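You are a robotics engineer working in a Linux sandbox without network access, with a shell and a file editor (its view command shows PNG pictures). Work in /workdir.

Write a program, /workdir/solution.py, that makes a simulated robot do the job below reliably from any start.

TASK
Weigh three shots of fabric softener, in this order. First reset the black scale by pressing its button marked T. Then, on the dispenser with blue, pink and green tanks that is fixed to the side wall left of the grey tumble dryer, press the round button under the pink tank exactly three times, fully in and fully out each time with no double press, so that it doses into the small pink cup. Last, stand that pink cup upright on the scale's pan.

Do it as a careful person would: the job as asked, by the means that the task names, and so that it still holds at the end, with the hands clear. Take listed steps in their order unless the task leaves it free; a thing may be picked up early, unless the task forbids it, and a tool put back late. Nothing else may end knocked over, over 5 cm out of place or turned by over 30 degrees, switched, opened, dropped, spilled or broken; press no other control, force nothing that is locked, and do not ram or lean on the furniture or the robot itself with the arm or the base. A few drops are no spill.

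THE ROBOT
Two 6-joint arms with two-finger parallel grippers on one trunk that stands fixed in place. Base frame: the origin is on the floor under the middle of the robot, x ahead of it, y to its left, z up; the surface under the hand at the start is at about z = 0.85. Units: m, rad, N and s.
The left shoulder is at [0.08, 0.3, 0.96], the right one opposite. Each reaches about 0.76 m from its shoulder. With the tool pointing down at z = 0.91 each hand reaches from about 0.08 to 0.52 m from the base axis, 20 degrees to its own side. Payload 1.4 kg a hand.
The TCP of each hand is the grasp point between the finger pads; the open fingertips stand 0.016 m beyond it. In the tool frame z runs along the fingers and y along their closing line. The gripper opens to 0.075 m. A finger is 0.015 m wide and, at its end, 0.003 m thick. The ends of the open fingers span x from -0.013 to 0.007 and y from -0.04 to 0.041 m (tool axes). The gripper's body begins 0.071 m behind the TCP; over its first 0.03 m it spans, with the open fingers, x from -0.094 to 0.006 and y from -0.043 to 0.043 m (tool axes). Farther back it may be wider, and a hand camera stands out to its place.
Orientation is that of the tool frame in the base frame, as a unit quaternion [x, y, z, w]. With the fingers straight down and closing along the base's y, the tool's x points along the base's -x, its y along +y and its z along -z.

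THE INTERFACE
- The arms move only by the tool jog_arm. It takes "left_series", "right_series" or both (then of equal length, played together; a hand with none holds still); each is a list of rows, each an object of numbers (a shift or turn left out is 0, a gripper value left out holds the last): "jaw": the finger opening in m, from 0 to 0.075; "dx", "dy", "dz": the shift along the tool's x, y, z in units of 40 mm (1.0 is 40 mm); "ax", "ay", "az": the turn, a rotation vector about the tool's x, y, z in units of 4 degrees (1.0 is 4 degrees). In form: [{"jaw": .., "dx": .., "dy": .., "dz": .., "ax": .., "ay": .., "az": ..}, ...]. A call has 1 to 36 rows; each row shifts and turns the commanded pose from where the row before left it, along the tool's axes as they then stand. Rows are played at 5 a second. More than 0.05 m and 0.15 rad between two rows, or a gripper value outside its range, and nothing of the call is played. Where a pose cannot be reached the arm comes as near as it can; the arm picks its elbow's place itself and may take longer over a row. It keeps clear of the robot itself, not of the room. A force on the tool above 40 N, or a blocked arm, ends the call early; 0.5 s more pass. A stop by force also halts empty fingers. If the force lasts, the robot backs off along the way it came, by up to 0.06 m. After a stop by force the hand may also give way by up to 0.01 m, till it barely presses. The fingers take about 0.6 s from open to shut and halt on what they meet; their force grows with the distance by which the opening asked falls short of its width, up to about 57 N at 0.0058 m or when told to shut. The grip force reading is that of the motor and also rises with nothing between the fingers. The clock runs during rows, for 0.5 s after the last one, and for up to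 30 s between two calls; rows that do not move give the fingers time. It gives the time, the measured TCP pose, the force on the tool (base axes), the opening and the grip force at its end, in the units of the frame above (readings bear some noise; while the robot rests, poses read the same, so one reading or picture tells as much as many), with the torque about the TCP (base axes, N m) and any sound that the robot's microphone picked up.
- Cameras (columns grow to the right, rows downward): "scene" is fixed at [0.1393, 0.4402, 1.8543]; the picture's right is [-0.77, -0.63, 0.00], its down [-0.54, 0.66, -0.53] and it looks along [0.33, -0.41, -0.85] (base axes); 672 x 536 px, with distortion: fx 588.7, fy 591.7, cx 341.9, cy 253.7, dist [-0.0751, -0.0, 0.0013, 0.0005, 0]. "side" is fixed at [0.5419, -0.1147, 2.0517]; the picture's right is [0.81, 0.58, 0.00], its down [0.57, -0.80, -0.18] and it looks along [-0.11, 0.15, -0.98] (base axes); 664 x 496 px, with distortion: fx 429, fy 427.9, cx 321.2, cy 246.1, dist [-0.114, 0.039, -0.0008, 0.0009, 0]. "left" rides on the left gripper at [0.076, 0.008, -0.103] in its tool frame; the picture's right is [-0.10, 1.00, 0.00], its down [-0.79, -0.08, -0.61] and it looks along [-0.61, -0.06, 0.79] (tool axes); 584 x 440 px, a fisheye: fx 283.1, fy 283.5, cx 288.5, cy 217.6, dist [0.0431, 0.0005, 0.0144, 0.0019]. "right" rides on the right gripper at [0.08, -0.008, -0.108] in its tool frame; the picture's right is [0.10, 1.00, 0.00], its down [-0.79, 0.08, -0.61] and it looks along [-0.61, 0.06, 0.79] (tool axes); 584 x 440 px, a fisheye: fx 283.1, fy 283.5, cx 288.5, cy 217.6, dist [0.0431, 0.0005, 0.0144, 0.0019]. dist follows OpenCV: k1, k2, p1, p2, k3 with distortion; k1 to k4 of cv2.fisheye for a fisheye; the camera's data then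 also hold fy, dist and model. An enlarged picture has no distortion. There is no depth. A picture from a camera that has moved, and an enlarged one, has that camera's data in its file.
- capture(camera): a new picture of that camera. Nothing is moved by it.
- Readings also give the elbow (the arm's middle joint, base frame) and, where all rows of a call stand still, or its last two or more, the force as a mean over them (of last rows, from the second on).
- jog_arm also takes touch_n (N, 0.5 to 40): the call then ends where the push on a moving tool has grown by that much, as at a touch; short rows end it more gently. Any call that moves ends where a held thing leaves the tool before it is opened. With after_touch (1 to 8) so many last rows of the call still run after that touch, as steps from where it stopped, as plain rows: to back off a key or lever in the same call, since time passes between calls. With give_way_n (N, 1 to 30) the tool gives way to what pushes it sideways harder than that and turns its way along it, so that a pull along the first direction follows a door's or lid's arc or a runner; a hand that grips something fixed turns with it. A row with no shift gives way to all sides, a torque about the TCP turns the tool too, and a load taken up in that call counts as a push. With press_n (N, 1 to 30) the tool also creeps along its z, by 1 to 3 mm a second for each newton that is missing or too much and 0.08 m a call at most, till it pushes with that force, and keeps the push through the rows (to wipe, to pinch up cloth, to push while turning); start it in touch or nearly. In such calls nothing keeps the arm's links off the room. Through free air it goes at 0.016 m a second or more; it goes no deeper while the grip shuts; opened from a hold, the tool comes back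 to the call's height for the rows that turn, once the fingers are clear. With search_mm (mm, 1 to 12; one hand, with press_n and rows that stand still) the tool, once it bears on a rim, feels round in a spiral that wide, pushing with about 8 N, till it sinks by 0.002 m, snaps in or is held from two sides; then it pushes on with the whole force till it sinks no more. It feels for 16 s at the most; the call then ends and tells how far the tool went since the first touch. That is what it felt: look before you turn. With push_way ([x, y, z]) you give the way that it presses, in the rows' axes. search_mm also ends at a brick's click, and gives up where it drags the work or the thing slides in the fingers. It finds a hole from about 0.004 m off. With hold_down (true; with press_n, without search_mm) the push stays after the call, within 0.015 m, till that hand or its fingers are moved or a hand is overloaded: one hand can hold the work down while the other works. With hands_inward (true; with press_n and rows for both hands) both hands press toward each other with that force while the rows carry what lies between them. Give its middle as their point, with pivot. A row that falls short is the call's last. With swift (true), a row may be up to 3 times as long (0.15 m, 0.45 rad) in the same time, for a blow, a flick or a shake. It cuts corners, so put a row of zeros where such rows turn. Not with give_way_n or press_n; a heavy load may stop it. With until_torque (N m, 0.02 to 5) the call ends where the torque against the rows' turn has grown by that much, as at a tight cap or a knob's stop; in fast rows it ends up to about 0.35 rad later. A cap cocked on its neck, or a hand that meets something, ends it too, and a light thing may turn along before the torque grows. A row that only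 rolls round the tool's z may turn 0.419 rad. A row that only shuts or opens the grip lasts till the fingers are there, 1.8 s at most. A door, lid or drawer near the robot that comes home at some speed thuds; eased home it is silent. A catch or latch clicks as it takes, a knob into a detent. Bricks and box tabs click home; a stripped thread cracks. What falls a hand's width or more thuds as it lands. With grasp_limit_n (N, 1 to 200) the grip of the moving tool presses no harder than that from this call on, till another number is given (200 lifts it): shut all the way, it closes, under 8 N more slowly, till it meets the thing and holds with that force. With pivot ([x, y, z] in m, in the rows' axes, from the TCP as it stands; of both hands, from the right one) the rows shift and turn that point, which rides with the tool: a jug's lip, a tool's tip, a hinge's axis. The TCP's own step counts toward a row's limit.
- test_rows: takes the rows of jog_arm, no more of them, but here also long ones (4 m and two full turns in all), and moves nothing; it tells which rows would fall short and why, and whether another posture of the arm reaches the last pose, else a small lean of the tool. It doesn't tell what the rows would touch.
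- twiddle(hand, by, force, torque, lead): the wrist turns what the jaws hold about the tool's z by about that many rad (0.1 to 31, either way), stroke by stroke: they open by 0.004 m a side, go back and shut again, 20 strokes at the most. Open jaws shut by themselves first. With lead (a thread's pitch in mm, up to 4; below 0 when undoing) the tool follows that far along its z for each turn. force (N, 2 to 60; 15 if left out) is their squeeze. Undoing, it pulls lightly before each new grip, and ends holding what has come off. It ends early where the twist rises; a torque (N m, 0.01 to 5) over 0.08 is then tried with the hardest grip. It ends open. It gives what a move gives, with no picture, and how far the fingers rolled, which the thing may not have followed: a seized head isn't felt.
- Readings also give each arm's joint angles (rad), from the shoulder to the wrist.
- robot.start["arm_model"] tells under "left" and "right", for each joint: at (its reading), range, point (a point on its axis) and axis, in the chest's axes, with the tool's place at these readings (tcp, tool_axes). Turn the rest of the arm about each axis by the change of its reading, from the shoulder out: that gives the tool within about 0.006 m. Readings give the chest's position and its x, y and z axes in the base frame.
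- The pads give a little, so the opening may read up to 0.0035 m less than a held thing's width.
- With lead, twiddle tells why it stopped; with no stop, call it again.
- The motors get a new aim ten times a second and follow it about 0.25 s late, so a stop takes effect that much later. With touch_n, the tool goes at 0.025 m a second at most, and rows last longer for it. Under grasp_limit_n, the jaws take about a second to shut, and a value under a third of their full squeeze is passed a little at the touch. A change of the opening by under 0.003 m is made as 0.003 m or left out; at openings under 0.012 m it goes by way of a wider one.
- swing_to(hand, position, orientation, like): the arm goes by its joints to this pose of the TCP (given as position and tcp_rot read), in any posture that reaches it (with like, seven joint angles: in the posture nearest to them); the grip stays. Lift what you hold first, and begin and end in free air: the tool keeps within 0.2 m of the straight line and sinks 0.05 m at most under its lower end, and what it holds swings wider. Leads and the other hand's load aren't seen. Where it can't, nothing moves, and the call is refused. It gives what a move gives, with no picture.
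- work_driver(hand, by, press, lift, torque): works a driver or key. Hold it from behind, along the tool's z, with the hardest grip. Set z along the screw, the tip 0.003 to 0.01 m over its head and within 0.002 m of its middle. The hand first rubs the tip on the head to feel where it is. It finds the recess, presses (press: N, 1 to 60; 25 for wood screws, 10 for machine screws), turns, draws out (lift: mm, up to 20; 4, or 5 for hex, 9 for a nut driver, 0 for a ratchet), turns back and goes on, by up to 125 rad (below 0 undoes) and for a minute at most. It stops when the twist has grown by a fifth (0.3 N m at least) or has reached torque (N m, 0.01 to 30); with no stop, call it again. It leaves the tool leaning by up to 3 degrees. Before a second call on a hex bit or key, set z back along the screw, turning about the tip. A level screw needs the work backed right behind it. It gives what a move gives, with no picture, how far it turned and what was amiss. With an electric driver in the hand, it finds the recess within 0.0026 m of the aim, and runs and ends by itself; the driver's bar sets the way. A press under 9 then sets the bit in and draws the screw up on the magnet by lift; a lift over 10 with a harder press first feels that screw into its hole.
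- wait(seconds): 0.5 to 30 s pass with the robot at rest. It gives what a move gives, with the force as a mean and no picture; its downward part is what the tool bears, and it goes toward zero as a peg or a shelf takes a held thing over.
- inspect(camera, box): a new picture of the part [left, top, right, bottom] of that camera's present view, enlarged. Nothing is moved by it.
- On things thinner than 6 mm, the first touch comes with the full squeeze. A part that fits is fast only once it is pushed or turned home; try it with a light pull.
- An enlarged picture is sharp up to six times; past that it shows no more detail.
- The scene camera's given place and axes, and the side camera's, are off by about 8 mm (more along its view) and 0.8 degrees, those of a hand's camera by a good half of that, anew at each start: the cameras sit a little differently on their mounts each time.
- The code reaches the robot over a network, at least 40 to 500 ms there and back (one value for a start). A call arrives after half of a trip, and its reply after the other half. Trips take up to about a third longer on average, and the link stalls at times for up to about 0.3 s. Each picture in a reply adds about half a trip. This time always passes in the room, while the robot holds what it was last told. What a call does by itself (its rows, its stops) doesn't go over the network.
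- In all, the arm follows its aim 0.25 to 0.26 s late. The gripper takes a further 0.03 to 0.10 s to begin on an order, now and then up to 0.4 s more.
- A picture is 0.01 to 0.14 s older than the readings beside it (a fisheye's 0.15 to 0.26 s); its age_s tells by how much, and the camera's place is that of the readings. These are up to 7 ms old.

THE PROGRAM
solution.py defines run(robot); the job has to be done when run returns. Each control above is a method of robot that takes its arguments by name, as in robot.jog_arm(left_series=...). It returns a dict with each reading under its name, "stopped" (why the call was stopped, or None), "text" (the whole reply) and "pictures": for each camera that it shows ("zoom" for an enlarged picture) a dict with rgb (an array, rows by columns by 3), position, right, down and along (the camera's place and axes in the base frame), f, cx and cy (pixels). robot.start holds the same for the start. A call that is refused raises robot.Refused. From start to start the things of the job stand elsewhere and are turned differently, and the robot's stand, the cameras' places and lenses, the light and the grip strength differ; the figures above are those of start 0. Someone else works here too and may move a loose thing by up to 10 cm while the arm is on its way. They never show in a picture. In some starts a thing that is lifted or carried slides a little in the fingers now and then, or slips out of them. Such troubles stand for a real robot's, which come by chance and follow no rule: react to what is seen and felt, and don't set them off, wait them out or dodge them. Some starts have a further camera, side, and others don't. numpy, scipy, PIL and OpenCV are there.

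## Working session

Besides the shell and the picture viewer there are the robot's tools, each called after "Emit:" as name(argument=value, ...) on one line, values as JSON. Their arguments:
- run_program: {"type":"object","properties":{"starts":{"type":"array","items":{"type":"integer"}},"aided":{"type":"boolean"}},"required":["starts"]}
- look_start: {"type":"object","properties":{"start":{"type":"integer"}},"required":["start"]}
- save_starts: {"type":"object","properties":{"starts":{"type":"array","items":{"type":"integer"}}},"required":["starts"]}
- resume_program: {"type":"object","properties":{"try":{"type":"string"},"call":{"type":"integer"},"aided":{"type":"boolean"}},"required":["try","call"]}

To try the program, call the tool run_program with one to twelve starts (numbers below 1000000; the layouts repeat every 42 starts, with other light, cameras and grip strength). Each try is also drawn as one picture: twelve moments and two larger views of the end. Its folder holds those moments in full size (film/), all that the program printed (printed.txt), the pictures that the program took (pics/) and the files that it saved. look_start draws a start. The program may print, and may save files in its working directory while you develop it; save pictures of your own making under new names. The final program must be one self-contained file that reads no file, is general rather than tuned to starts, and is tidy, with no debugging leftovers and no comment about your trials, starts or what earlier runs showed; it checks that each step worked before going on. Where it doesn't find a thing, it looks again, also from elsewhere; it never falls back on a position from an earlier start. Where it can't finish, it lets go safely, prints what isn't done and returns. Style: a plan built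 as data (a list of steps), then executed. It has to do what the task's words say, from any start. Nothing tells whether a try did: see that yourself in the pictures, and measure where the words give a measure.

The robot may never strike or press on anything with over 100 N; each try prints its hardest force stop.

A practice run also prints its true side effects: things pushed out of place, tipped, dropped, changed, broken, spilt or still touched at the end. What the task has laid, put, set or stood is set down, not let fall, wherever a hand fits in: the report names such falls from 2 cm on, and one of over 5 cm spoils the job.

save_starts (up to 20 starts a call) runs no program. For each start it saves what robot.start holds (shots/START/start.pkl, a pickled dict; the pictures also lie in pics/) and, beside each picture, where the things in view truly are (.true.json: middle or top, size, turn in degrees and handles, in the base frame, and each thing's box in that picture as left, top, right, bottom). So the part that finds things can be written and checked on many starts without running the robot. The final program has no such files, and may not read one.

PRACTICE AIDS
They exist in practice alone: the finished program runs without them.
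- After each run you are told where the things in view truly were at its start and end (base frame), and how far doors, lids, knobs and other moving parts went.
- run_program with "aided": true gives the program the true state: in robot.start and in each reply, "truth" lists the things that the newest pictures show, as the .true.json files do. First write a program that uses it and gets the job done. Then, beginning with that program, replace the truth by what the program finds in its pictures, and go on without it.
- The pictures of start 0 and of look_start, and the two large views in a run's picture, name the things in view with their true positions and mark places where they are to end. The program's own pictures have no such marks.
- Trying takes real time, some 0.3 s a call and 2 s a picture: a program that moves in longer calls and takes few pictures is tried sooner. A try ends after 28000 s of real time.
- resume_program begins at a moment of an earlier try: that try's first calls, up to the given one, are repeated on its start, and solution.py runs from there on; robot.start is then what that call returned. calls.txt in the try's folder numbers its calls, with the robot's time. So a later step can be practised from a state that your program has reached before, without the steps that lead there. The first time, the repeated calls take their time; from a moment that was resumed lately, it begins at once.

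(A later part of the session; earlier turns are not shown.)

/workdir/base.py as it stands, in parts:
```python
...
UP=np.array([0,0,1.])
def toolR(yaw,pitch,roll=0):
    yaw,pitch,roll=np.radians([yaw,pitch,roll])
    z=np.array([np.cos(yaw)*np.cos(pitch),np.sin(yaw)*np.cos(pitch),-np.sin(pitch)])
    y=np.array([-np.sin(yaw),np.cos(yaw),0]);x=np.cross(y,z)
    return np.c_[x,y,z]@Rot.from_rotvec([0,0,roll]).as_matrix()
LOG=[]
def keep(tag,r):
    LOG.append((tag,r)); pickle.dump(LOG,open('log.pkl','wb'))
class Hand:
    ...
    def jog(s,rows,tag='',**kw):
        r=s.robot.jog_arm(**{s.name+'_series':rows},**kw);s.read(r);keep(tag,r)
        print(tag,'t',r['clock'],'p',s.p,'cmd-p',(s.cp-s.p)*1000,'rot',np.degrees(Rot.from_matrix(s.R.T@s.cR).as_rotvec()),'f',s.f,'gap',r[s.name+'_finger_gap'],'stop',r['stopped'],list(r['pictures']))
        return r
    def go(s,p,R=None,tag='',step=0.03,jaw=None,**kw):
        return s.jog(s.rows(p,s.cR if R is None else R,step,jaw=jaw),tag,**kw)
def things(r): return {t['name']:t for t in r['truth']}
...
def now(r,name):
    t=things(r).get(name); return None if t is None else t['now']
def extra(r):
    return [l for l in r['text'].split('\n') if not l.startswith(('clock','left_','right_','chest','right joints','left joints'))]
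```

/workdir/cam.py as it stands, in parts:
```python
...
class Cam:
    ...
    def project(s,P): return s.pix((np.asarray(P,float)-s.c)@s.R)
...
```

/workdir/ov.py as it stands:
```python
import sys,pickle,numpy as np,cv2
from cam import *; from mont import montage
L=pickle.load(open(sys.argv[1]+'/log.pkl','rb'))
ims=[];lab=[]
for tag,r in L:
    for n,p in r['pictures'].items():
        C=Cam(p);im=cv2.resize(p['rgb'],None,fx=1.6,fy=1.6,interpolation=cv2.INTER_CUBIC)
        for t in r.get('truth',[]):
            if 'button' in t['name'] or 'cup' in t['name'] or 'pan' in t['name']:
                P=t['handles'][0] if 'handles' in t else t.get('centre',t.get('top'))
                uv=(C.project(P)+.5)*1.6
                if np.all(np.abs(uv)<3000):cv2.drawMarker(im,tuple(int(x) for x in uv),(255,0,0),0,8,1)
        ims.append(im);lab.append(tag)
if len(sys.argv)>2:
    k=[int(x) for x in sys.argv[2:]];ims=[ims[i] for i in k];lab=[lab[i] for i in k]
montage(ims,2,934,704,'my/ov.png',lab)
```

```bash
cd /workdir; cat runs/004_start0/printed.txt | paste - - | cut -c1-260 | head -5;  sed -e ':a;N;$!ba;s/\n    / | /g' runs/004_start0/printed.txt | sed 's/gap 0.0 stop None \[\]//' | head -48; python3 ov.py runs/004_start0 0 1 2 5
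```

```text
Rup t 1.4 p [ 0.3946 -0.2992  0.9803] cmd-p [-0.6 -0.6  4.6] rot [ 0.0018 -1.0308 -0.1177] f [-1.5 -1.2 -2.5] gap 0.0 stop None []	Rnear t 3.3 p [ 0.5438 -0.2273  0.9218] cmd-p [-3.4247  0.7259 -4.4436] rot [-0.0591  0.3717 -0.4232] f [-3.7 -1.5  0.7] gap 0.0 
Rnear t 4.2 p [ 0.5437 -0.2274  0.9031] cmd-p [-3.3247  0.8259 -3.7436] rot [-0.0527  0.2316 -0.4339] f [-0.2 -0.5  2.6] gap 0.0 stop None []	T0 t 5.2 p [ 0.5429 -0.2275  0.9007] cmd-p [-2.5247  0.9259 -4.3436] rot [-0.044   0.1213 -0.4364] f [-0.1  0.3  1.1] 
    now -0.0 []	T1 t 6.1 p [ 0.543  -0.2273  0.8994] cmd-p [-2.6247  0.7259 -6.0436] rot [-0.0232  0.2292 -0.3236] f [0.3 0.3 1.6] gap 0.0 stop None []
    now -0.0 []	T2 t 6.9 p [ 0.5429 -0.2277  0.8956] cmd-p [-2.5247  1.1259 -5.2436] rot [-0.0527  0.2316 -0.4339] f [3.6 0.8 1.8] gap 0.0 stop None []
    now -0.0 []	T3 t 7.8 p [ 0.542  -0.2273  0.8927] cmd-p [-1.6247  0.7259 -5.3436] rot [-0.0232  0.2292 -0.3236] f [-0.4  0.   1.8] gap 0.0 stop None []
Rup t 1.4 p [ 0.3946 -0.2992  0.9803] cmd-p [-0.6 -0.6  4.6] rot [ 0.0018 -1.0308 -0.1177] f [-1.5 -1.2 -2.5] 
Rnear t 3.3 p [ 0.5438 -0.2273  0.9218] cmd-p [-3.4247  0.7259 -4.4436] rot [-0.0591  0.3717 -0.4232] f [-3.7 -1.5  0.7] 
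Rnear t 4.2 p [ 0.5437 -0.2274  0.9031] cmd-p [-3.3247  0.8259 -3.7436] rot [-0.0527  0.2316 -0.4339] f [-0.2 -0.5  2.6] 
T0 t 5.2 p [ 0.5429 -0.2275  0.9007] cmd-p [-2.5247  0.9259 -4.3436] rot [-0.044   0.1213 -0.4364] f [-0.1  0.3  1.1]  | now -0.0 []
T1 t 6.1 p [ 0.543  -0.2273  0.8994] cmd-p [-2.6247  0.7259 -6.0436] rot [-0.0232  0.2292 -0.3236] f [0.3 0.3 1.6]  | now -0.0 []
T2 t 6.9 p [ 0.5429 -0.2277  0.8956] cmd-p [-2.5247  1.1259 -5.2436] rot [-0.0527  0.2316 -0.4339] f [3.6 0.8 1.8]  | now -0.0 []
T3 t 7.8 p [ 0.542  -0.2273  0.8927] cmd-p [-1.6247  0.7259 -5.3436] rot [-0.0232  0.2292 -0.3236] f [-0.4  0.   1.8]  | now -0.0 []
T4 t 8.8 p [ 0.5419 -0.2273  0.8901] cmd-p [-1.5247  0.7259 -5.7436] rot [-0.0232  0.2292 -0.3236] f [-0.6 -0.7  1.4]  | now -0.0 []
T5 t 9.7 p [ 0.5415 -0.2276  0.8867] cmd-p [-1.1247  1.0259 -5.3436] rot [-0.0232  0.2292 -0.3236] f [ 0.1 -0.1  0.8]  | now -0.0 []
T6 t 10.6 p [ 0.5415 -0.2273  0.8838] cmd-p [-1.1247  0.7259 -5.4436] rot [-0.0232  0.2292 -0.3236] f [-1.2 -0.3  1.2]  | now -0.0 []
T7 t 11.4 p [ 0.5419 -0.2272  0.8822] cmd-p [-1.5247  0.6259 -6.8436] rot [-0.0209  0.259  -0.3152] f [0.7 0.1 1.3]  | now -0.0 []
T8 t 12.3 p [ 0.5422 -0.2274  0.8803] cmd-p [-1.8247  0.8259 -7.9436] rot [-0.0295  0.3694 -0.3128] f [ 0.3 -0.6  2.3]  | now 0.0006 []
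T9 t 13.2 p [ 0.5424 -0.2271  0.8795] cmd-p [ -2.0247   0.5259 -10.1436] rot [-0.0382  0.4796 -0.3104] f [-0.3 -1.   2.6]  | now 0.0011 ['heard: click']
T10 t 14.0 p [ 0.542  -0.2274  0.8786] cmd-p [ -1.6247   0.8259 -12.2436] rot [-0.0382  0.4796 -0.3104] f [-0.7 -1.   4. ]  | now 0.002 []
T11 t 14.9 p [ 0.5421 -0.2274  0.8784] cmd-p [ -1.7247   0.8259 -15.0436] rot [ 0.0634  0.5985 -0.3376] f [ 0.6 -0.5  6.8]  | now 0.002 []
Tup t 16.3 p [ 0.5397 -0.2268  0.9297] cmd-p [0.6753 0.2259 7.6564] rot [ 0.0973 -1.0464 -0.2565] f [-1.6 -1.4 -3.2]  | now -0.0 []
away t 18.4 p [ 0.4076 -0.2976  1.0004] cmd-p [-7.6 -2.4 -0.4] rot [-0.4415  0.3323 -0.0841] f [5. 1. 2.] 
Lup t 20.1 p [0.3003 0.2519 0.9972] cmd-p [-0.3 -1.9  2.8] rot [-0.3104 -0.5654 -0.2728] f [ 1.2  1.7 -1.6] 
Lview t 22.3 p [0.4479 0.1981 1.1694] cmd-p [ 2.034 -2.166  2.6  ] rot [-0.0623 -0.5891 -0.3018] f [-4.2  4.5 -4.5] 
Lview3 t 24.2 p [0.5321 0.28   1.1715] cmd-p [2.6868 0.7868 0.5   ] rot [-0.6479 -0.3085  0.1086] f [-2.5 -0.7 -0.4] 
B0 t 25.3 p [0.533  0.2825 1.1705] cmd-p [3.9081 0.4081 1.5   ] rot [-0.2532 -0.3347 -0.0542] f [-5.   1.8 -2.1]  | v -14.1 fv -2.3 now -0.0 []
B1 t 26.2 p [0.5351 0.2836 1.1706] cmd-p [3.9294 1.4294 1.4   ] rot [-0.1804 -0.3611  0.0252] f [-4.   0.9 -1.9]  | v -11.8 fv -2.2 now -0.0 []
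B2 t 27.0 p [0.5381 0.2868 1.1694] cmd-p [3.0508 0.3508 2.6   ] rot [-0.1738 -0.3057 -0.127 ] f [-5.9  1.9 -3.6]  | v -7.4 fv -2.8 now -0.0 []
B3 t 27.9 p [0.5393 0.2886 1.1698] cmd-p [3.9721 0.6721 2.2   ] rot [-0.1738 -0.3057 -0.127 ] f [-8.3  1.7 -4.3]  | v -5.3 fv -4.7 now -0.0 []
B4 t 28.8 p [0.5425 0.2908 1.1698] cmd-p [2.8934 0.5934 2.2   ] rot [-0.2001 -0.3782 -0.1558] f [-3.1 -0.7 -0.9]  | v -1.5 fv -2.7 now -0.0 []
B5 t 29.6 p [0.544  0.2937 1.1699] cmd-p [ 3.5147 -0.1853  2.1   ] rot [-0.0721 -0.4117 -0.0741] f [-5.1  2.  -1.5]  | v 1.6 fv -2.2 now -0.0 []
B6 t 30.7 p [0.5464 0.295  1.17  ] cmd-p [3.236 0.636 2.   ] rot [-0.1714 -0.4578 -0.1823] f [-4.6  0.4 -2.8]  | v 4.3 fv -3.0 now 0.0009 []
B7 t 31.6 p [0.5481 0.2963 1.1699] cmd-p [3.6574 1.4574 2.1   ] rot [ 0.0602 -0.4262 -0.2483] f [-5.8  1.  -3.8]  | v 6.4 fv -3.4 now 0.0029 []
B8 t 32.4 p [0.5489 0.2976 1.1699] cmd-p [4.9787 2.2787 2.1   ] rot [-0.0125 -0.3999 -0.3277] f [-6.1  0.  -2.6]  | v 7.9 fv -4.3 now 0.0046 ['heard: click']
B9 t 33.3 p [0.55   0.2983 1.1698] cmd-p [6.  3.7 2.2] rot [-0.0853 -0.3735 -0.4072] f [-9.1 -0.4 -3.5]  | v 9.1 fv -6.7 now 0.005 []
B10 t 34.2 p [0.5501 0.2987 1.1698] cmd-p [8.0213 5.4213 2.2   ] rot [-0.0341 -0.4392 -0.946 ] f [-10.7  -2.   -3.1]  | v 9.5 fv -9.0 now 0.005 []
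B11 t 35.0 p [0.5503 0.2987 1.1697] cmd-p [9.9426 7.5426 2.3   ] rot [-0.1242 -0.582  -1.2613] f [-11.5  -2.7  -3.8]  | v 9.6 fv -10.0 now 0.005 []
B12 t 35.9 p [0.5504 0.2989 1.1697] cmd-p [11.964  9.464  2.3  ] rot [-0.0267 -0.7464 -1.7485] f [-13.3  -4.4  -3.8]  | v 9.8 fv -12.5 now 0.005 []
B13 t 37.0 p [0.5506 0.2992 1.1696] cmd-p [13.8853 11.2853  2.4   ] rot [ 0.0906 -0.8939 -2.0558] f [-17.2  -3.9  -4.4]  | v 10.2 fv -14.9 now 0.005 []
B14 t 37.8 p [0.5507 0.2997 1.1696] cmd-p [15.9066 12.9066  2.4   ] rot [ 0.1268 -1.2806 -2.8851] f [-17.8  -6.   -3.4]  | v 10.6 fv -16.8 now 0.005 []
B15 t 38.7 p [0.5509 0.2999 1.1695] cmd-p [17.8279 14.8279  2.5   ] rot [ 0.1625 -1.3054 -3.0656] f [-19.4  -7.7  -4. ]  | v 10.9 fv -19.2 now 0.005 []
B16 t 39.6 p [0.551  0.3002 1.1695] cmd-p [19.8492 16.6492  2.5   ] rot [ 0.192  -1.7475 -3.7426] f [-20.8  -8.4  -3.5]  | v 11.2 fv -20.6 now 0.005 []
B17 t 40.4 p [0.551  0.3    1.1696] cmd-p [21.9706 18.9706  2.4   ] rot [ 0.2804 -1.8147 -4.0215] f [-22.9  -8.7  -4. ]  | v 11.1 fv -22.3 now 0.005 []
B18 t 41.3 p [0.5511 0.3004 1.1695] cmd-p [23.9919 20.6919  2.5   ] rot [ 0.2458 -1.9659 -4.3382] f [-24.2 -10.5  -2.5]  | v 11.4 fv -24.5 now 0.005 []
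B19 t 42.1 p [0.5513 0.3007 1.1694] cmd-p [25.9132 22.5132  2.6   ] rot [ 0.3432 -2.1297 -4.8241] f [-25.1 -11.2  -4. ]  | v 11.8 fv -25.7 now 0.005 []
B20 t 43.0 p [0.5514 0.301  1.1694] cmd-p [27.9345 24.3345  2.6   ] rot [ 0.291  -2.4487 -5.3736] f [-26.9 -11.8  -4. ]  | v 12.0 fv -27.4 now 0.005 []
B21 t 43.9 p [0.5515 0.3011 1.1694] cmd-p [29.9558 26.3558  2.6   ] rot [ 0.4084 -2.5967 -5.6818] f [-28.5 -12.   -3.7]  | v 12.2 fv -28.6 now 0.005 []
b0 t 45.0 p [0.551  0.3007 1.1697] cmd-p [25.5061 21.8061  2.3   ] rot [ 0.3291 -2.6262 -5.6105] f [-16.2 -14.2   3.7]  | v 11.5 fv -21.5 now 0.005 []
b1 t 45.8 p [0.5507 0.3002 1.1701] cmd-p [20.8563 17.3563  1.9   ] rot [ 0.2473 -2.5038 -5.4841] f [-12.5 -11.6   3.4]  | v 11.0 fv -17.0 now 0.005 []
b2 t 46.7 p [0.5505 0.2997 1.17  ] cmd-p [16.1066 12.9066  2.    ] rot [ 0.2705 -2.1037 -4.9046] f [-9.9 -9.5  3.4]  | v 10.5 fv -13.7 now 0.005 []
b3 t 47.5 p [0.5502 0.2991 1.1701] cmd-p [11.4569  8.5569  1.9   ] rot [ 0.0176 -1.6149 -3.8744] f [-4.7 -7.5  4. ]  | v 9.8 fv -8.6 now 0.005 []
b4 t 48.4 p [0.5497 0.2984 1.1701] cmd-p [7.0071 4.3071 1.9   ] rot [ 0.1425 -1.3219 -3.2445] f [-3.1 -4.8  2.4]  | v 9.0 fv -5.6 now 0.005 []
b5 t 49.3 p [0.5494 0.2979 1.1702] cmd-p [ 2.3574 -0.1426  1.8   ] rot [ 0.4279 -0.7607 -2.1652] f [ 2.9 -3.6  3.4]  | v 8.4 fv -0.5 now 0.005 []
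```

View /workdir/my/ov.png

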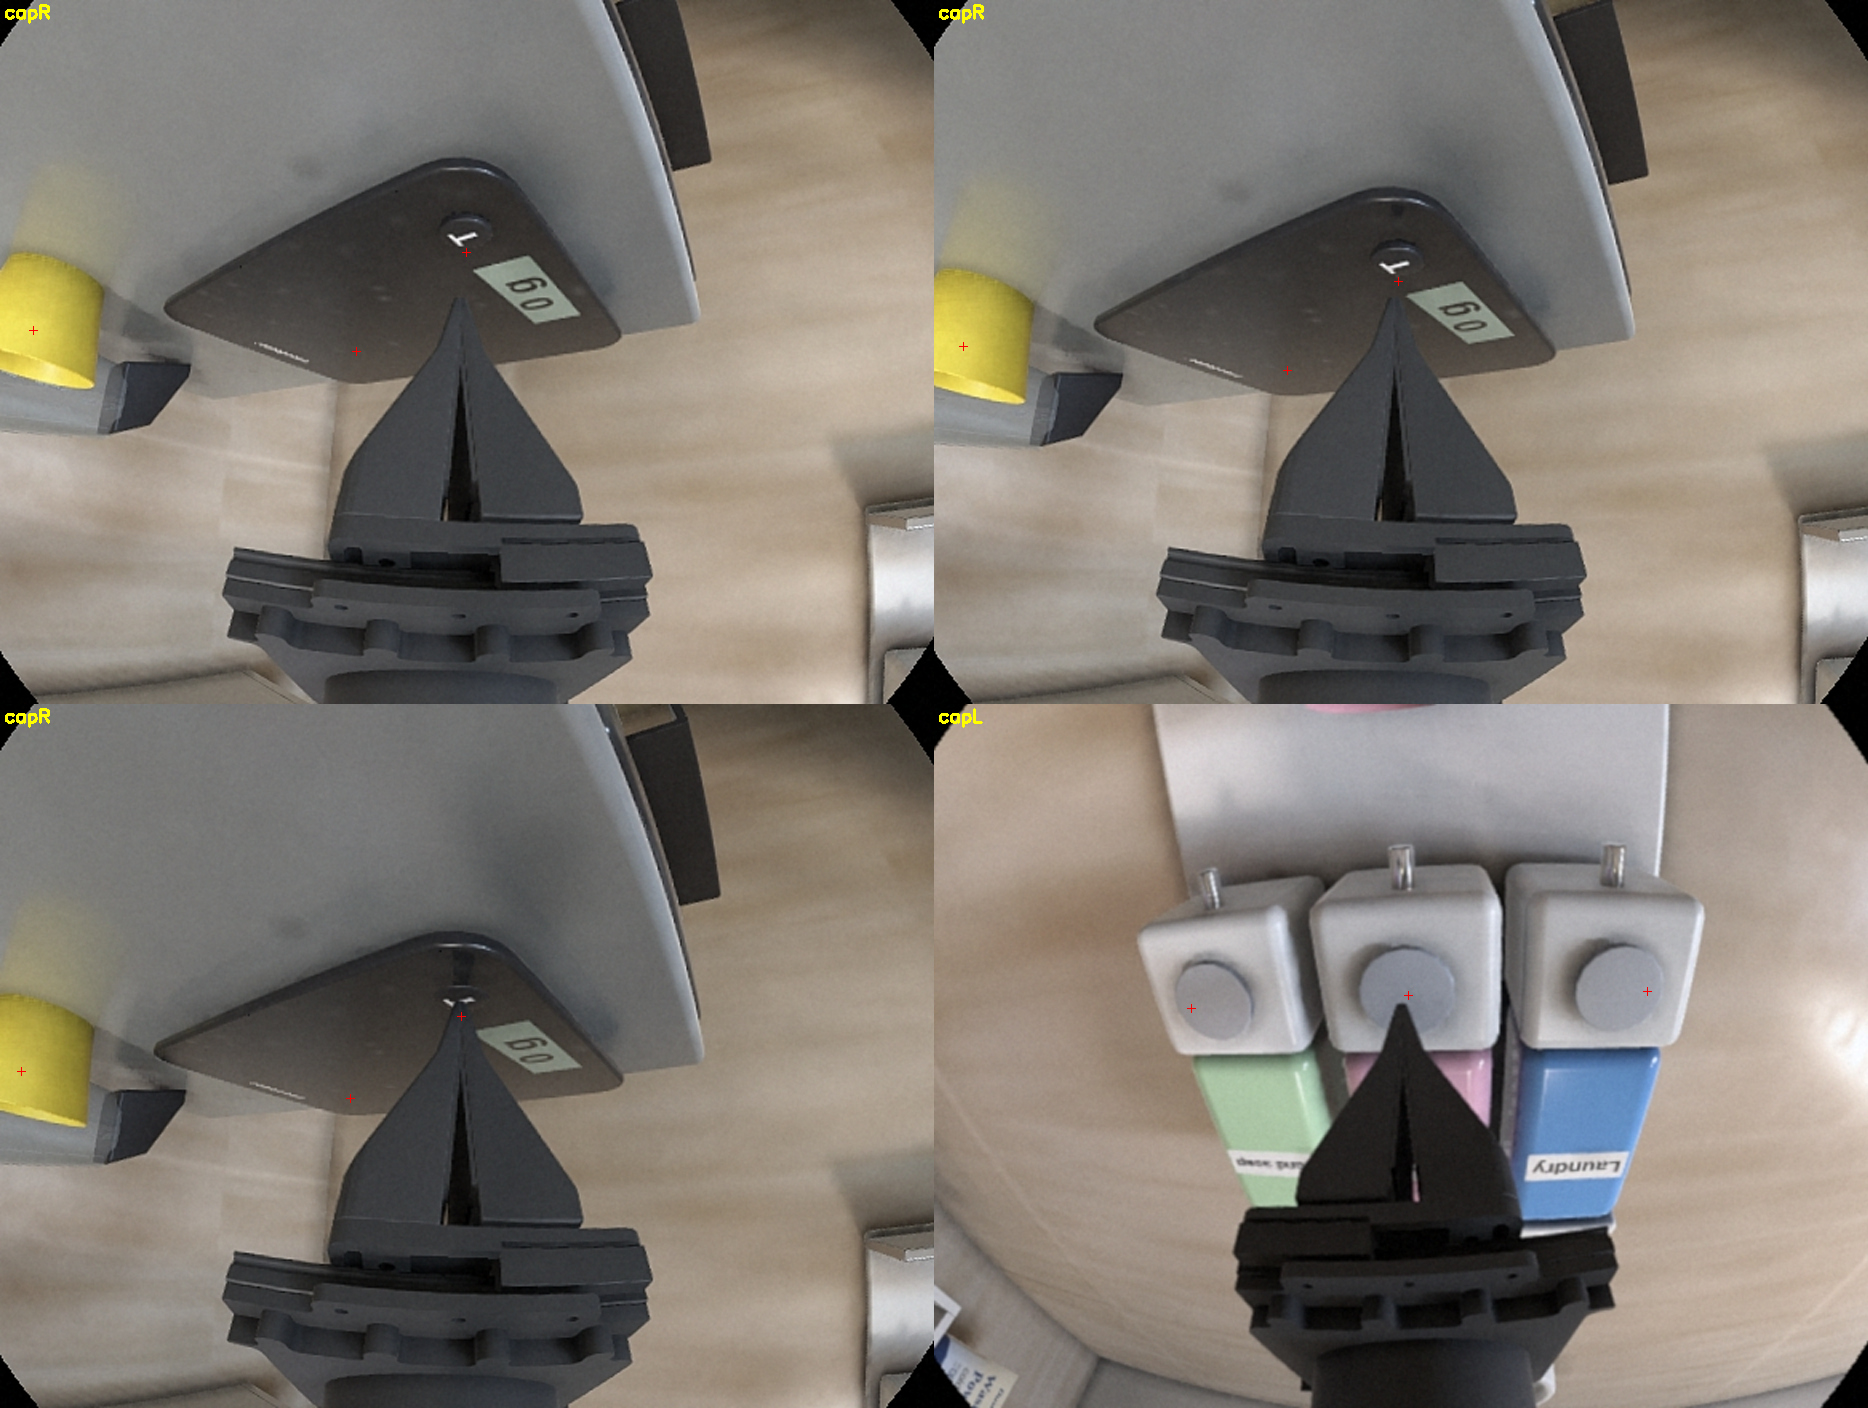

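```bash
cd /workdir; cat > e3.py <<'E'
def settle(H,p,R=None,tag='',n=2,**kw):
    H.go(p,R,tag,**kw)
    for _ in range(n):
        e=p-H.p
        if np.linalg.norm(e)<0.002:break
        H.go(H.cp+e,tag=tag+'+')
def cap(robot,c,tag=None):
    r=robot.capture(camera=c);keep(tag or 'cap'+c,r);return r
def zoom(robot,c,P,half,tag):
    from_=LOG[-1][1]['pictures'][c];uv=Cam(from_).project(P)
    h,w=from_['rgb'].shape[:2];u=int(np.clip(uv[0],half,w-half));v=int(np.clip(uv[1],half,h-half))
    r=robot.inspect(camera=c,box=[u-half,v-half,u+half,v+half]);keep(tag,r);return r
def run(robot):
    T=things(robot.start)
    b=np.array(T['softener dispenser button']['handles'][0]);t=np.array(T['powder scale tare button']['handles'][0])
    L=Hand(robot,'left');R=Hand(robot,'right')
    R.go(R.p+UP*0.1,tag='Rup',jaw=0.0)
    Rt=toolR(9,60)
    tip=Rt@np.array([0.005,0,0.016])
    R.go(t-tip+np.array([0,0,0.03]),Rt,'Rnear')
    for k in range(20):
        r=R.go(R.cp-UP*0.004,tag='T%d'%k);print('    now',now(r,'powder scale tare button'),extra(r))
        if 'click' in r['text']:break
    r=R.go(R.cp-UP*0.005,tag='T+');print('    now',now(r,'powder scale tare button'),extra(r))
    r=R.go(t-tip+np.array([0,0,0.05]),tag='Tup');print('    now',now(r,'powder scale tare button'),extra(r))
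    R.go(np.array([0.35,-0.45,1.02]),toolR(-25,50),tag='away',jaw=0.075)
    L.go(np.array([0.30,0.25,1.0]),toolR(0,60),'Lup',jaw=0.0)
    L.go(b-V*0.15,toolR(25,15),'Lview')
    L.go(b-V*0.03,toolR(40,5),'Lview3')
    home=L.cp.copy()
    for n in range(3):
        for k in range(14):
            r=L.go(L.cp+V*0.005,tag='B%d'%k);print('    now',now(r,'softener dispenser button'),extra(r))
            if 'click' in r['text']:break
        r=L.go(L.cp+V*0.008,tag='B+');print('    now',now(r,'softener dispenser button'),extra(r))
        r=L.go(home,tag='Bout');print('    now',now(r,'softener dispenser button'),extra(r))
    L.go(b-V*0.12,toolR(30,15),'Lback',jaw=0.075)
    c=np.array(things(cap(robot,'scene'))['softener cup']['centre'])
    Rg=toolR(30,10);d=toolR(30,0)[:,2]
    L.go(c-d*0.10+UP*0.08,toolR(30,20),'Lcupview');cap(robot,'left');zoom(robot,'left',c,60,'zcup')
    settle(L,c-d*0.07+UP*0.005,Rg,'Lpre');cap(robot,'left')
    settle(L,c+UP*0.005,Rg,'Lin',step=0.015);cap(robot,'left')
    r=L.jog([{'jaw':0.0}],'Lclose',grasp_limit_n=12);print(extra(r),r['left_gripper_force']);cap(robot,'left');cap(robot,'scene');zoom(robot,'scene',c,70,'zs')
    L.go(L.cp+UP*0.02,tag='Llift',step=0.01);cap(robot,'left')
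    L.go(L.cp-d*0.12,tag='Lout',step=0.015);print(things(cap(robot,'side'))['softener cup']);cap(robot,'left')
    pan=np.array(T['powder scale pan']['top'])
    st=pan-U*0.12-V*0.17;st[2]=0.885
    yaw=np.degrees(np.arctan2(st[1]-0.3,st[0]-0.06))
    L.go(np.array([0.48,0.05,1.02]),toolR(-25,10),'Lmid',step=0.02)
    settle(L,st+UP*0.04,toolR(yaw,10),'Lover',step=0.02);print(things(cap(robot,'side'))['softener cup']);cap(robot,'left');cap(robot,'right')
    for k in range(14):
        r=L.go(L.cp-UP*0.004,tag='D%d'%k);print('   ',things(r).get('softener cup'),extra(r))
    cap(robot,'left');cap(robot,'right')
    L.jog([{'jaw':0.075}],'Lopen')
    d=toolR(yaw,0)[:,2]
    L.go(L.p-d*0.10+UP*0.01,tag='Lout',step=0.015);cap(robot,'left')
    L.go(np.array([0.40,0.15,1.0]),toolR(-20,20),'Lpark')
    c=np.array(things(cap(robot,'side'))['softener cup']['centre'])
    yaw=np.degrees(np.arctan2(c[1]+0.3,c[0]-0.06));Rg=toolR(yaw,40)
    R.go(c-Rg[:,2]*0.08+UP*0.07,toolR(yaw,55),'Rview');cap(robot,'right');zoom(robot,'right',c,60,'zcup')
    settle(R,c+UP*0.008-Rg[:,2]*0.07,Rg,'Rpre');cap(robot,'right')
    settle(R,c+UP*0.008,Rg,'Rin',step=0.015);cap(robot,'right')
    r=R.jog([{'jaw':0.0}],'Rclose',grasp_limit_n=12);print(extra(r),r['right_gripper_force']);cap(robot,'right');cap(robot,'left')
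    R.go(R.cp+UP*0.07,tag='Rlift',step=0.015);cap(robot,'right');cap(robot,'left')
    yaw=np.degrees(np.arctan2(pan[1]+0.3,pan[0]-0.06));Rg=toolR(yaw,40)
    settle(R,pan+UP*0.07,Rg,'Rover',step=0.02);cap(robot,'right');print(things(cap(robot,'side'))['softener cup'])
    for k in range(12):
        r=R.go(R.cp-UP*0.004,tag='D%d'%k);print('   ',things(r).get('softener cup'),extra(r))
    cap(robot,'right')
    R.jog([{'jaw':0.075}],'Ropen')
    R.go(R.p-Rg[:,2]*0.10,tag='Rout',step=0.015)
    R.go(R.cp+np.array([-0.08,0,0.05]),toolR(yaw,60),tag='Rout');cap(robot,'right');zoom(robot,'right',pan-U*0.06,80,'zend')
E
cat base.py cam.py e3.py > solution.py
```

```text
(no output)
```

Emit:
run_program(starts=[0], aided=true)

```text
start 0: the program ran to its end; ended at 122 s after 128 calls; force stops 0; side effects: none; picture: runs/005_start0/film.png
truly, at the start (base frame, m): powder scale tare button middle [0.544, -0.226, 0.869], slid to -0.0 (shut 0.0, open 0.002); softener dispenser button middle [0.558, 0.303, 1.172], slid to -0.0 (shut 0.0, open 0.005); softener cup middle [0.571, 0.317, 1.03], turned -135.0 degrees; powder scale pan top [0.656, -0.26, 0.868], turned -135.0 degrees; tumble dryer program dial middle [0.403, -0.255, 0.776], turned to 0.0 degrees (shut 0.0, open 315.0); tumble dryer power button middle [0.3, -0.37, 0.76], slid to -0.0 (shut 0.0, open 0.002); tumble dryer start button middle [0.225, -0.445, 0.76], slid to -0.0 (shut 0.0, open 0.002); powder scale middle [0.643, -0.247, 0.859], turned -135.0 degrees; tumble dryer water tank middle [0.592, -0.184, 0.768], slid to 0.0 (shut 0.0, open 0.2); powder cup middle [0.665, -0.467, 0.88], turned -135.0 degrees; dehumidifier button middle [0.233, 0.403, 0.563], slid to -0.0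 (shut 0.0, open 0.003); detergent dispenser button middle [0.498, 0.363, 1.172], slid to -0.0 (shut 0.0, open 0.005); dehumidifier plug middle [0.331, 0.642, 0.7], turned -45.0 degrees; soap dispenser button middle [0.618, 0.243, 1.172], slid to -0.0 (shut 0.0, open 0.005); hand vacuum middle [0.722, -0.579, 0.926], turned -135.0 degrees; washing machine soap drawer middle [0.164, -0.652, 0.77], slid to 0.0 (shut 0.0, open 0.2)
truly, at the end (base frame, m): powder scale tare button middle [0.544, -0.226, 0.869], slid to -0.0 (shut 0.0, open 0.002); softener dispenser button middle [0.558, 0.303, 1.172], slid to -0.0 (shut 0.0, open 0.005); softener cup middle [0.659, -0.259, 0.898], turned 141.0 degrees; powder scale pan top [0.656, -0.26, 0.868], turned -135.0 degrees; powder scale middle [0.643, -0.247, 0.859], turned -135.0 degrees; tumble dryer program dial middle [0.403, -0.255, 0.776], turned to 0.0 degrees (shut 0.0, open 315.0); tumble dryer water tank middle [0.592, -0.184, 0.768], slid to 0.0 (shut 0.0, open 0.2); detergent dispenser button middle [0.498, 0.363, 1.172], slid to -0.0 (shut 0.0, open 0.005); soap dispenser button middle [0.618, 0.243, 1.172], slid to -0.0 (shut 0.0, open 0.005); powder cup middle [0.665, -0.467, 0.88], turned -135.0 degrees; tumble dryer power button middle [0.3, -0.37, 0.76], slid to -0.0 (shut 0.0, open 0.002); hand vacuum power button middle [0.665, -0.636, 1.002], slid to -0.0 (shut 0.0, open 0.002); hand vacuum middle [0.722, -0.579, 0.926], turned -135.0 degrees; tumble dryer start button middle [0.225, -0.445, 0.76], slid to -0.0 (shut 0.0, open 0.002)
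truly, parts that move: powder scale tare button slides from 0 (shut) to 2 (open) mm: -0 at the start, -0 to 2 on the way, -0 at the end; softener dispenser button slides from 0 (shut) to 5 (open) mm: -0 at the start, -0 to 5 on the way, -0 at the end; tumble dryer program dial turns from 0 (shut) to 315 (open) degrees: 0 at the start, 0 to 0 on the way, 0 at the end; tumble dryer power button slides from 0 (shut) to 2 (open) mm: -0 at the start, -0 to -0 on the way, -0 at the end; tumble dryer start button slides from 0 (shut) to 2 (open) mm: -0 at the start, -0 to -0 on the way, -0 at the end; tumble dryer water tank slides from 0 (shut) to 200 (open) mm: 0 at the start, 0 to 0 on the way, 0 at the end; dehumidifier button slides from 0 (shut) to 3 (open) mm: -0 at the start, -0 to -0 on the way, -0 at the end; detergent dispenser button slides from 0 (shut) to 5 (open) mm: -0 at the start, -0 to -0 on the way, -0 at the end
 'size': [0.06, 0.057, 0.06], 'yaw': 141.0, 'tilt': 0, 'foot_top_z': [0.881, 0.942]} []
D5 t 111.5 p [ 0.6544 -0.2595  0.919 ] cmd-p [ 1.6  2.1 -5.9] rot [-0.2369  0.0543 -0.1887] f [-1.1 -0.4  1.5] gap 0.057 stop None []
    {'name': 'softener cup', 'centre': [0.651, -0.26, 0.909], 'size': [0.06, 0.057, 0.06], 'yaw': 141.0, 'tilt': 0, 'foot_top_z': [0.879, 0.94]} []
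D6 t 112.4 p [ 0.6547 -0.2594  0.9146] cmd-p [ 1.3  2.  -5.5] rot [-0.2389  0.2065 -0.1837] f [ 1.3 -0.5  2.7] gap 0.057 stop None []
    {'name': 'softener cup', 'centre': [0.651, -0.26, 0.905], 'size': [0.06, 0.057, 0.06], 'yaw': 141.0, 'tilt': 0, 'foot_top_z': [0.875, 0.936]} []
D7 t 113.3 p [ 0.6551 -0.2596  0.91  ] cmd-p [ 0.9  2.2 -4.9] rot [-0.2355  0.1028 -0.1854] f [0.4 0.6 2.8] gap 0.057 stop None []
    {'name': 'softener cup', 'centre': [0.651, -0.26, 0.9], 'size': [0.06, 0.057, 0.06], 'yaw': 141.0, 'tilt': 0, 'foot_top_z': [0.87, 0.931]} []
D8 t 114.2 p [ 0.6566 -0.2594  0.9078] cmd-p [-0.6  2.  -6.7] rot [-0.2442  0.4626 -0.177 ] f [2.5 0.7 1.8] gap 0.057 stop None []
    {'name': 'softener cup', 'centre': [0.653, -0.26, 0.898], 'size': [0.06, 0.057, 0.06], 'yaw': 141.0, 'tilt': 0, 'foot_top_z': [0.868, 0.929]} []
D9 t 115.1 p [ 0.6586 -0.2591  0.9079] cmd-p [ -2.6   1.7 -10.8] rot [-0.2583  1.0781 -0.1619] f [ 4.7 -0.4  2.4] gap 0.057 stop None []
    {'name': 'softener cup', 'centre': [0.655, -0.259, 0.898], 'size': [0.06, 0.057, 0.06], 'yaw': 141.0, 'tilt': 0, 'foot_top_z': [0.868, 0.929]} []
D10 t 116.0 p [ 0.6603 -0.2585  0.9072] cmd-p [ -4.3   1.1 -14.1] rot [-0.1652  1.5937 -0.1968] f [-1.  -1.3  3. ] gap 0.057 stop None []
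    {'name': 'softener cup', 'centre': [0.657, -0.259, 0.898], 'size': [0.06, 0.057, 0.06], 'yaw': 141.0, 'tilt': 0, 'foot_top_z': [0.868, 0.929]} []
D11 t 116.9 p [ 0.6628 -0.2583  0.9071] cmd-p [ -6.8   0.9 -18. ] rot [-0.1866  2.6179 -0.17  ] f [1.8 0.1 3.9] gap 0.057 stop None []
    {'name': 'softener cup', 'centre': [0.659, -0.259, 0.898], 'size': [0.06, 0.057, 0.06], 'yaw': 141.0, 'tilt': 0, 'foot_top_z': [0.868, 0.929]} []
Ropen t 118.2 p [ 0.6615 -0.2584  0.9043] cmd-p [ -5.5   1.  -15.2] rot [-0.1812  2.3618 -0.1767] f [ 0.4 -0.8  1.7] gap 0.075 stop None []
Rout t 120.4 p [ 0.5888 -0.2644  0.9656] cmd-p [-3.7325  0.8703  2.9788] rot [-0.2422  0.3102 -0.182 ] f [ 4.2  0.1 -0.9] gap 0.075 stop None []
Rout t 121.9 p [ 0.5062 -0.2645  1.0152] cmd-p [-1.1325  0.9703  3.3788] rot [-0.0533 -0.0959  0.0878] f [ 1.7 -0.8 -0.1] gap 0.075 stop None []
```

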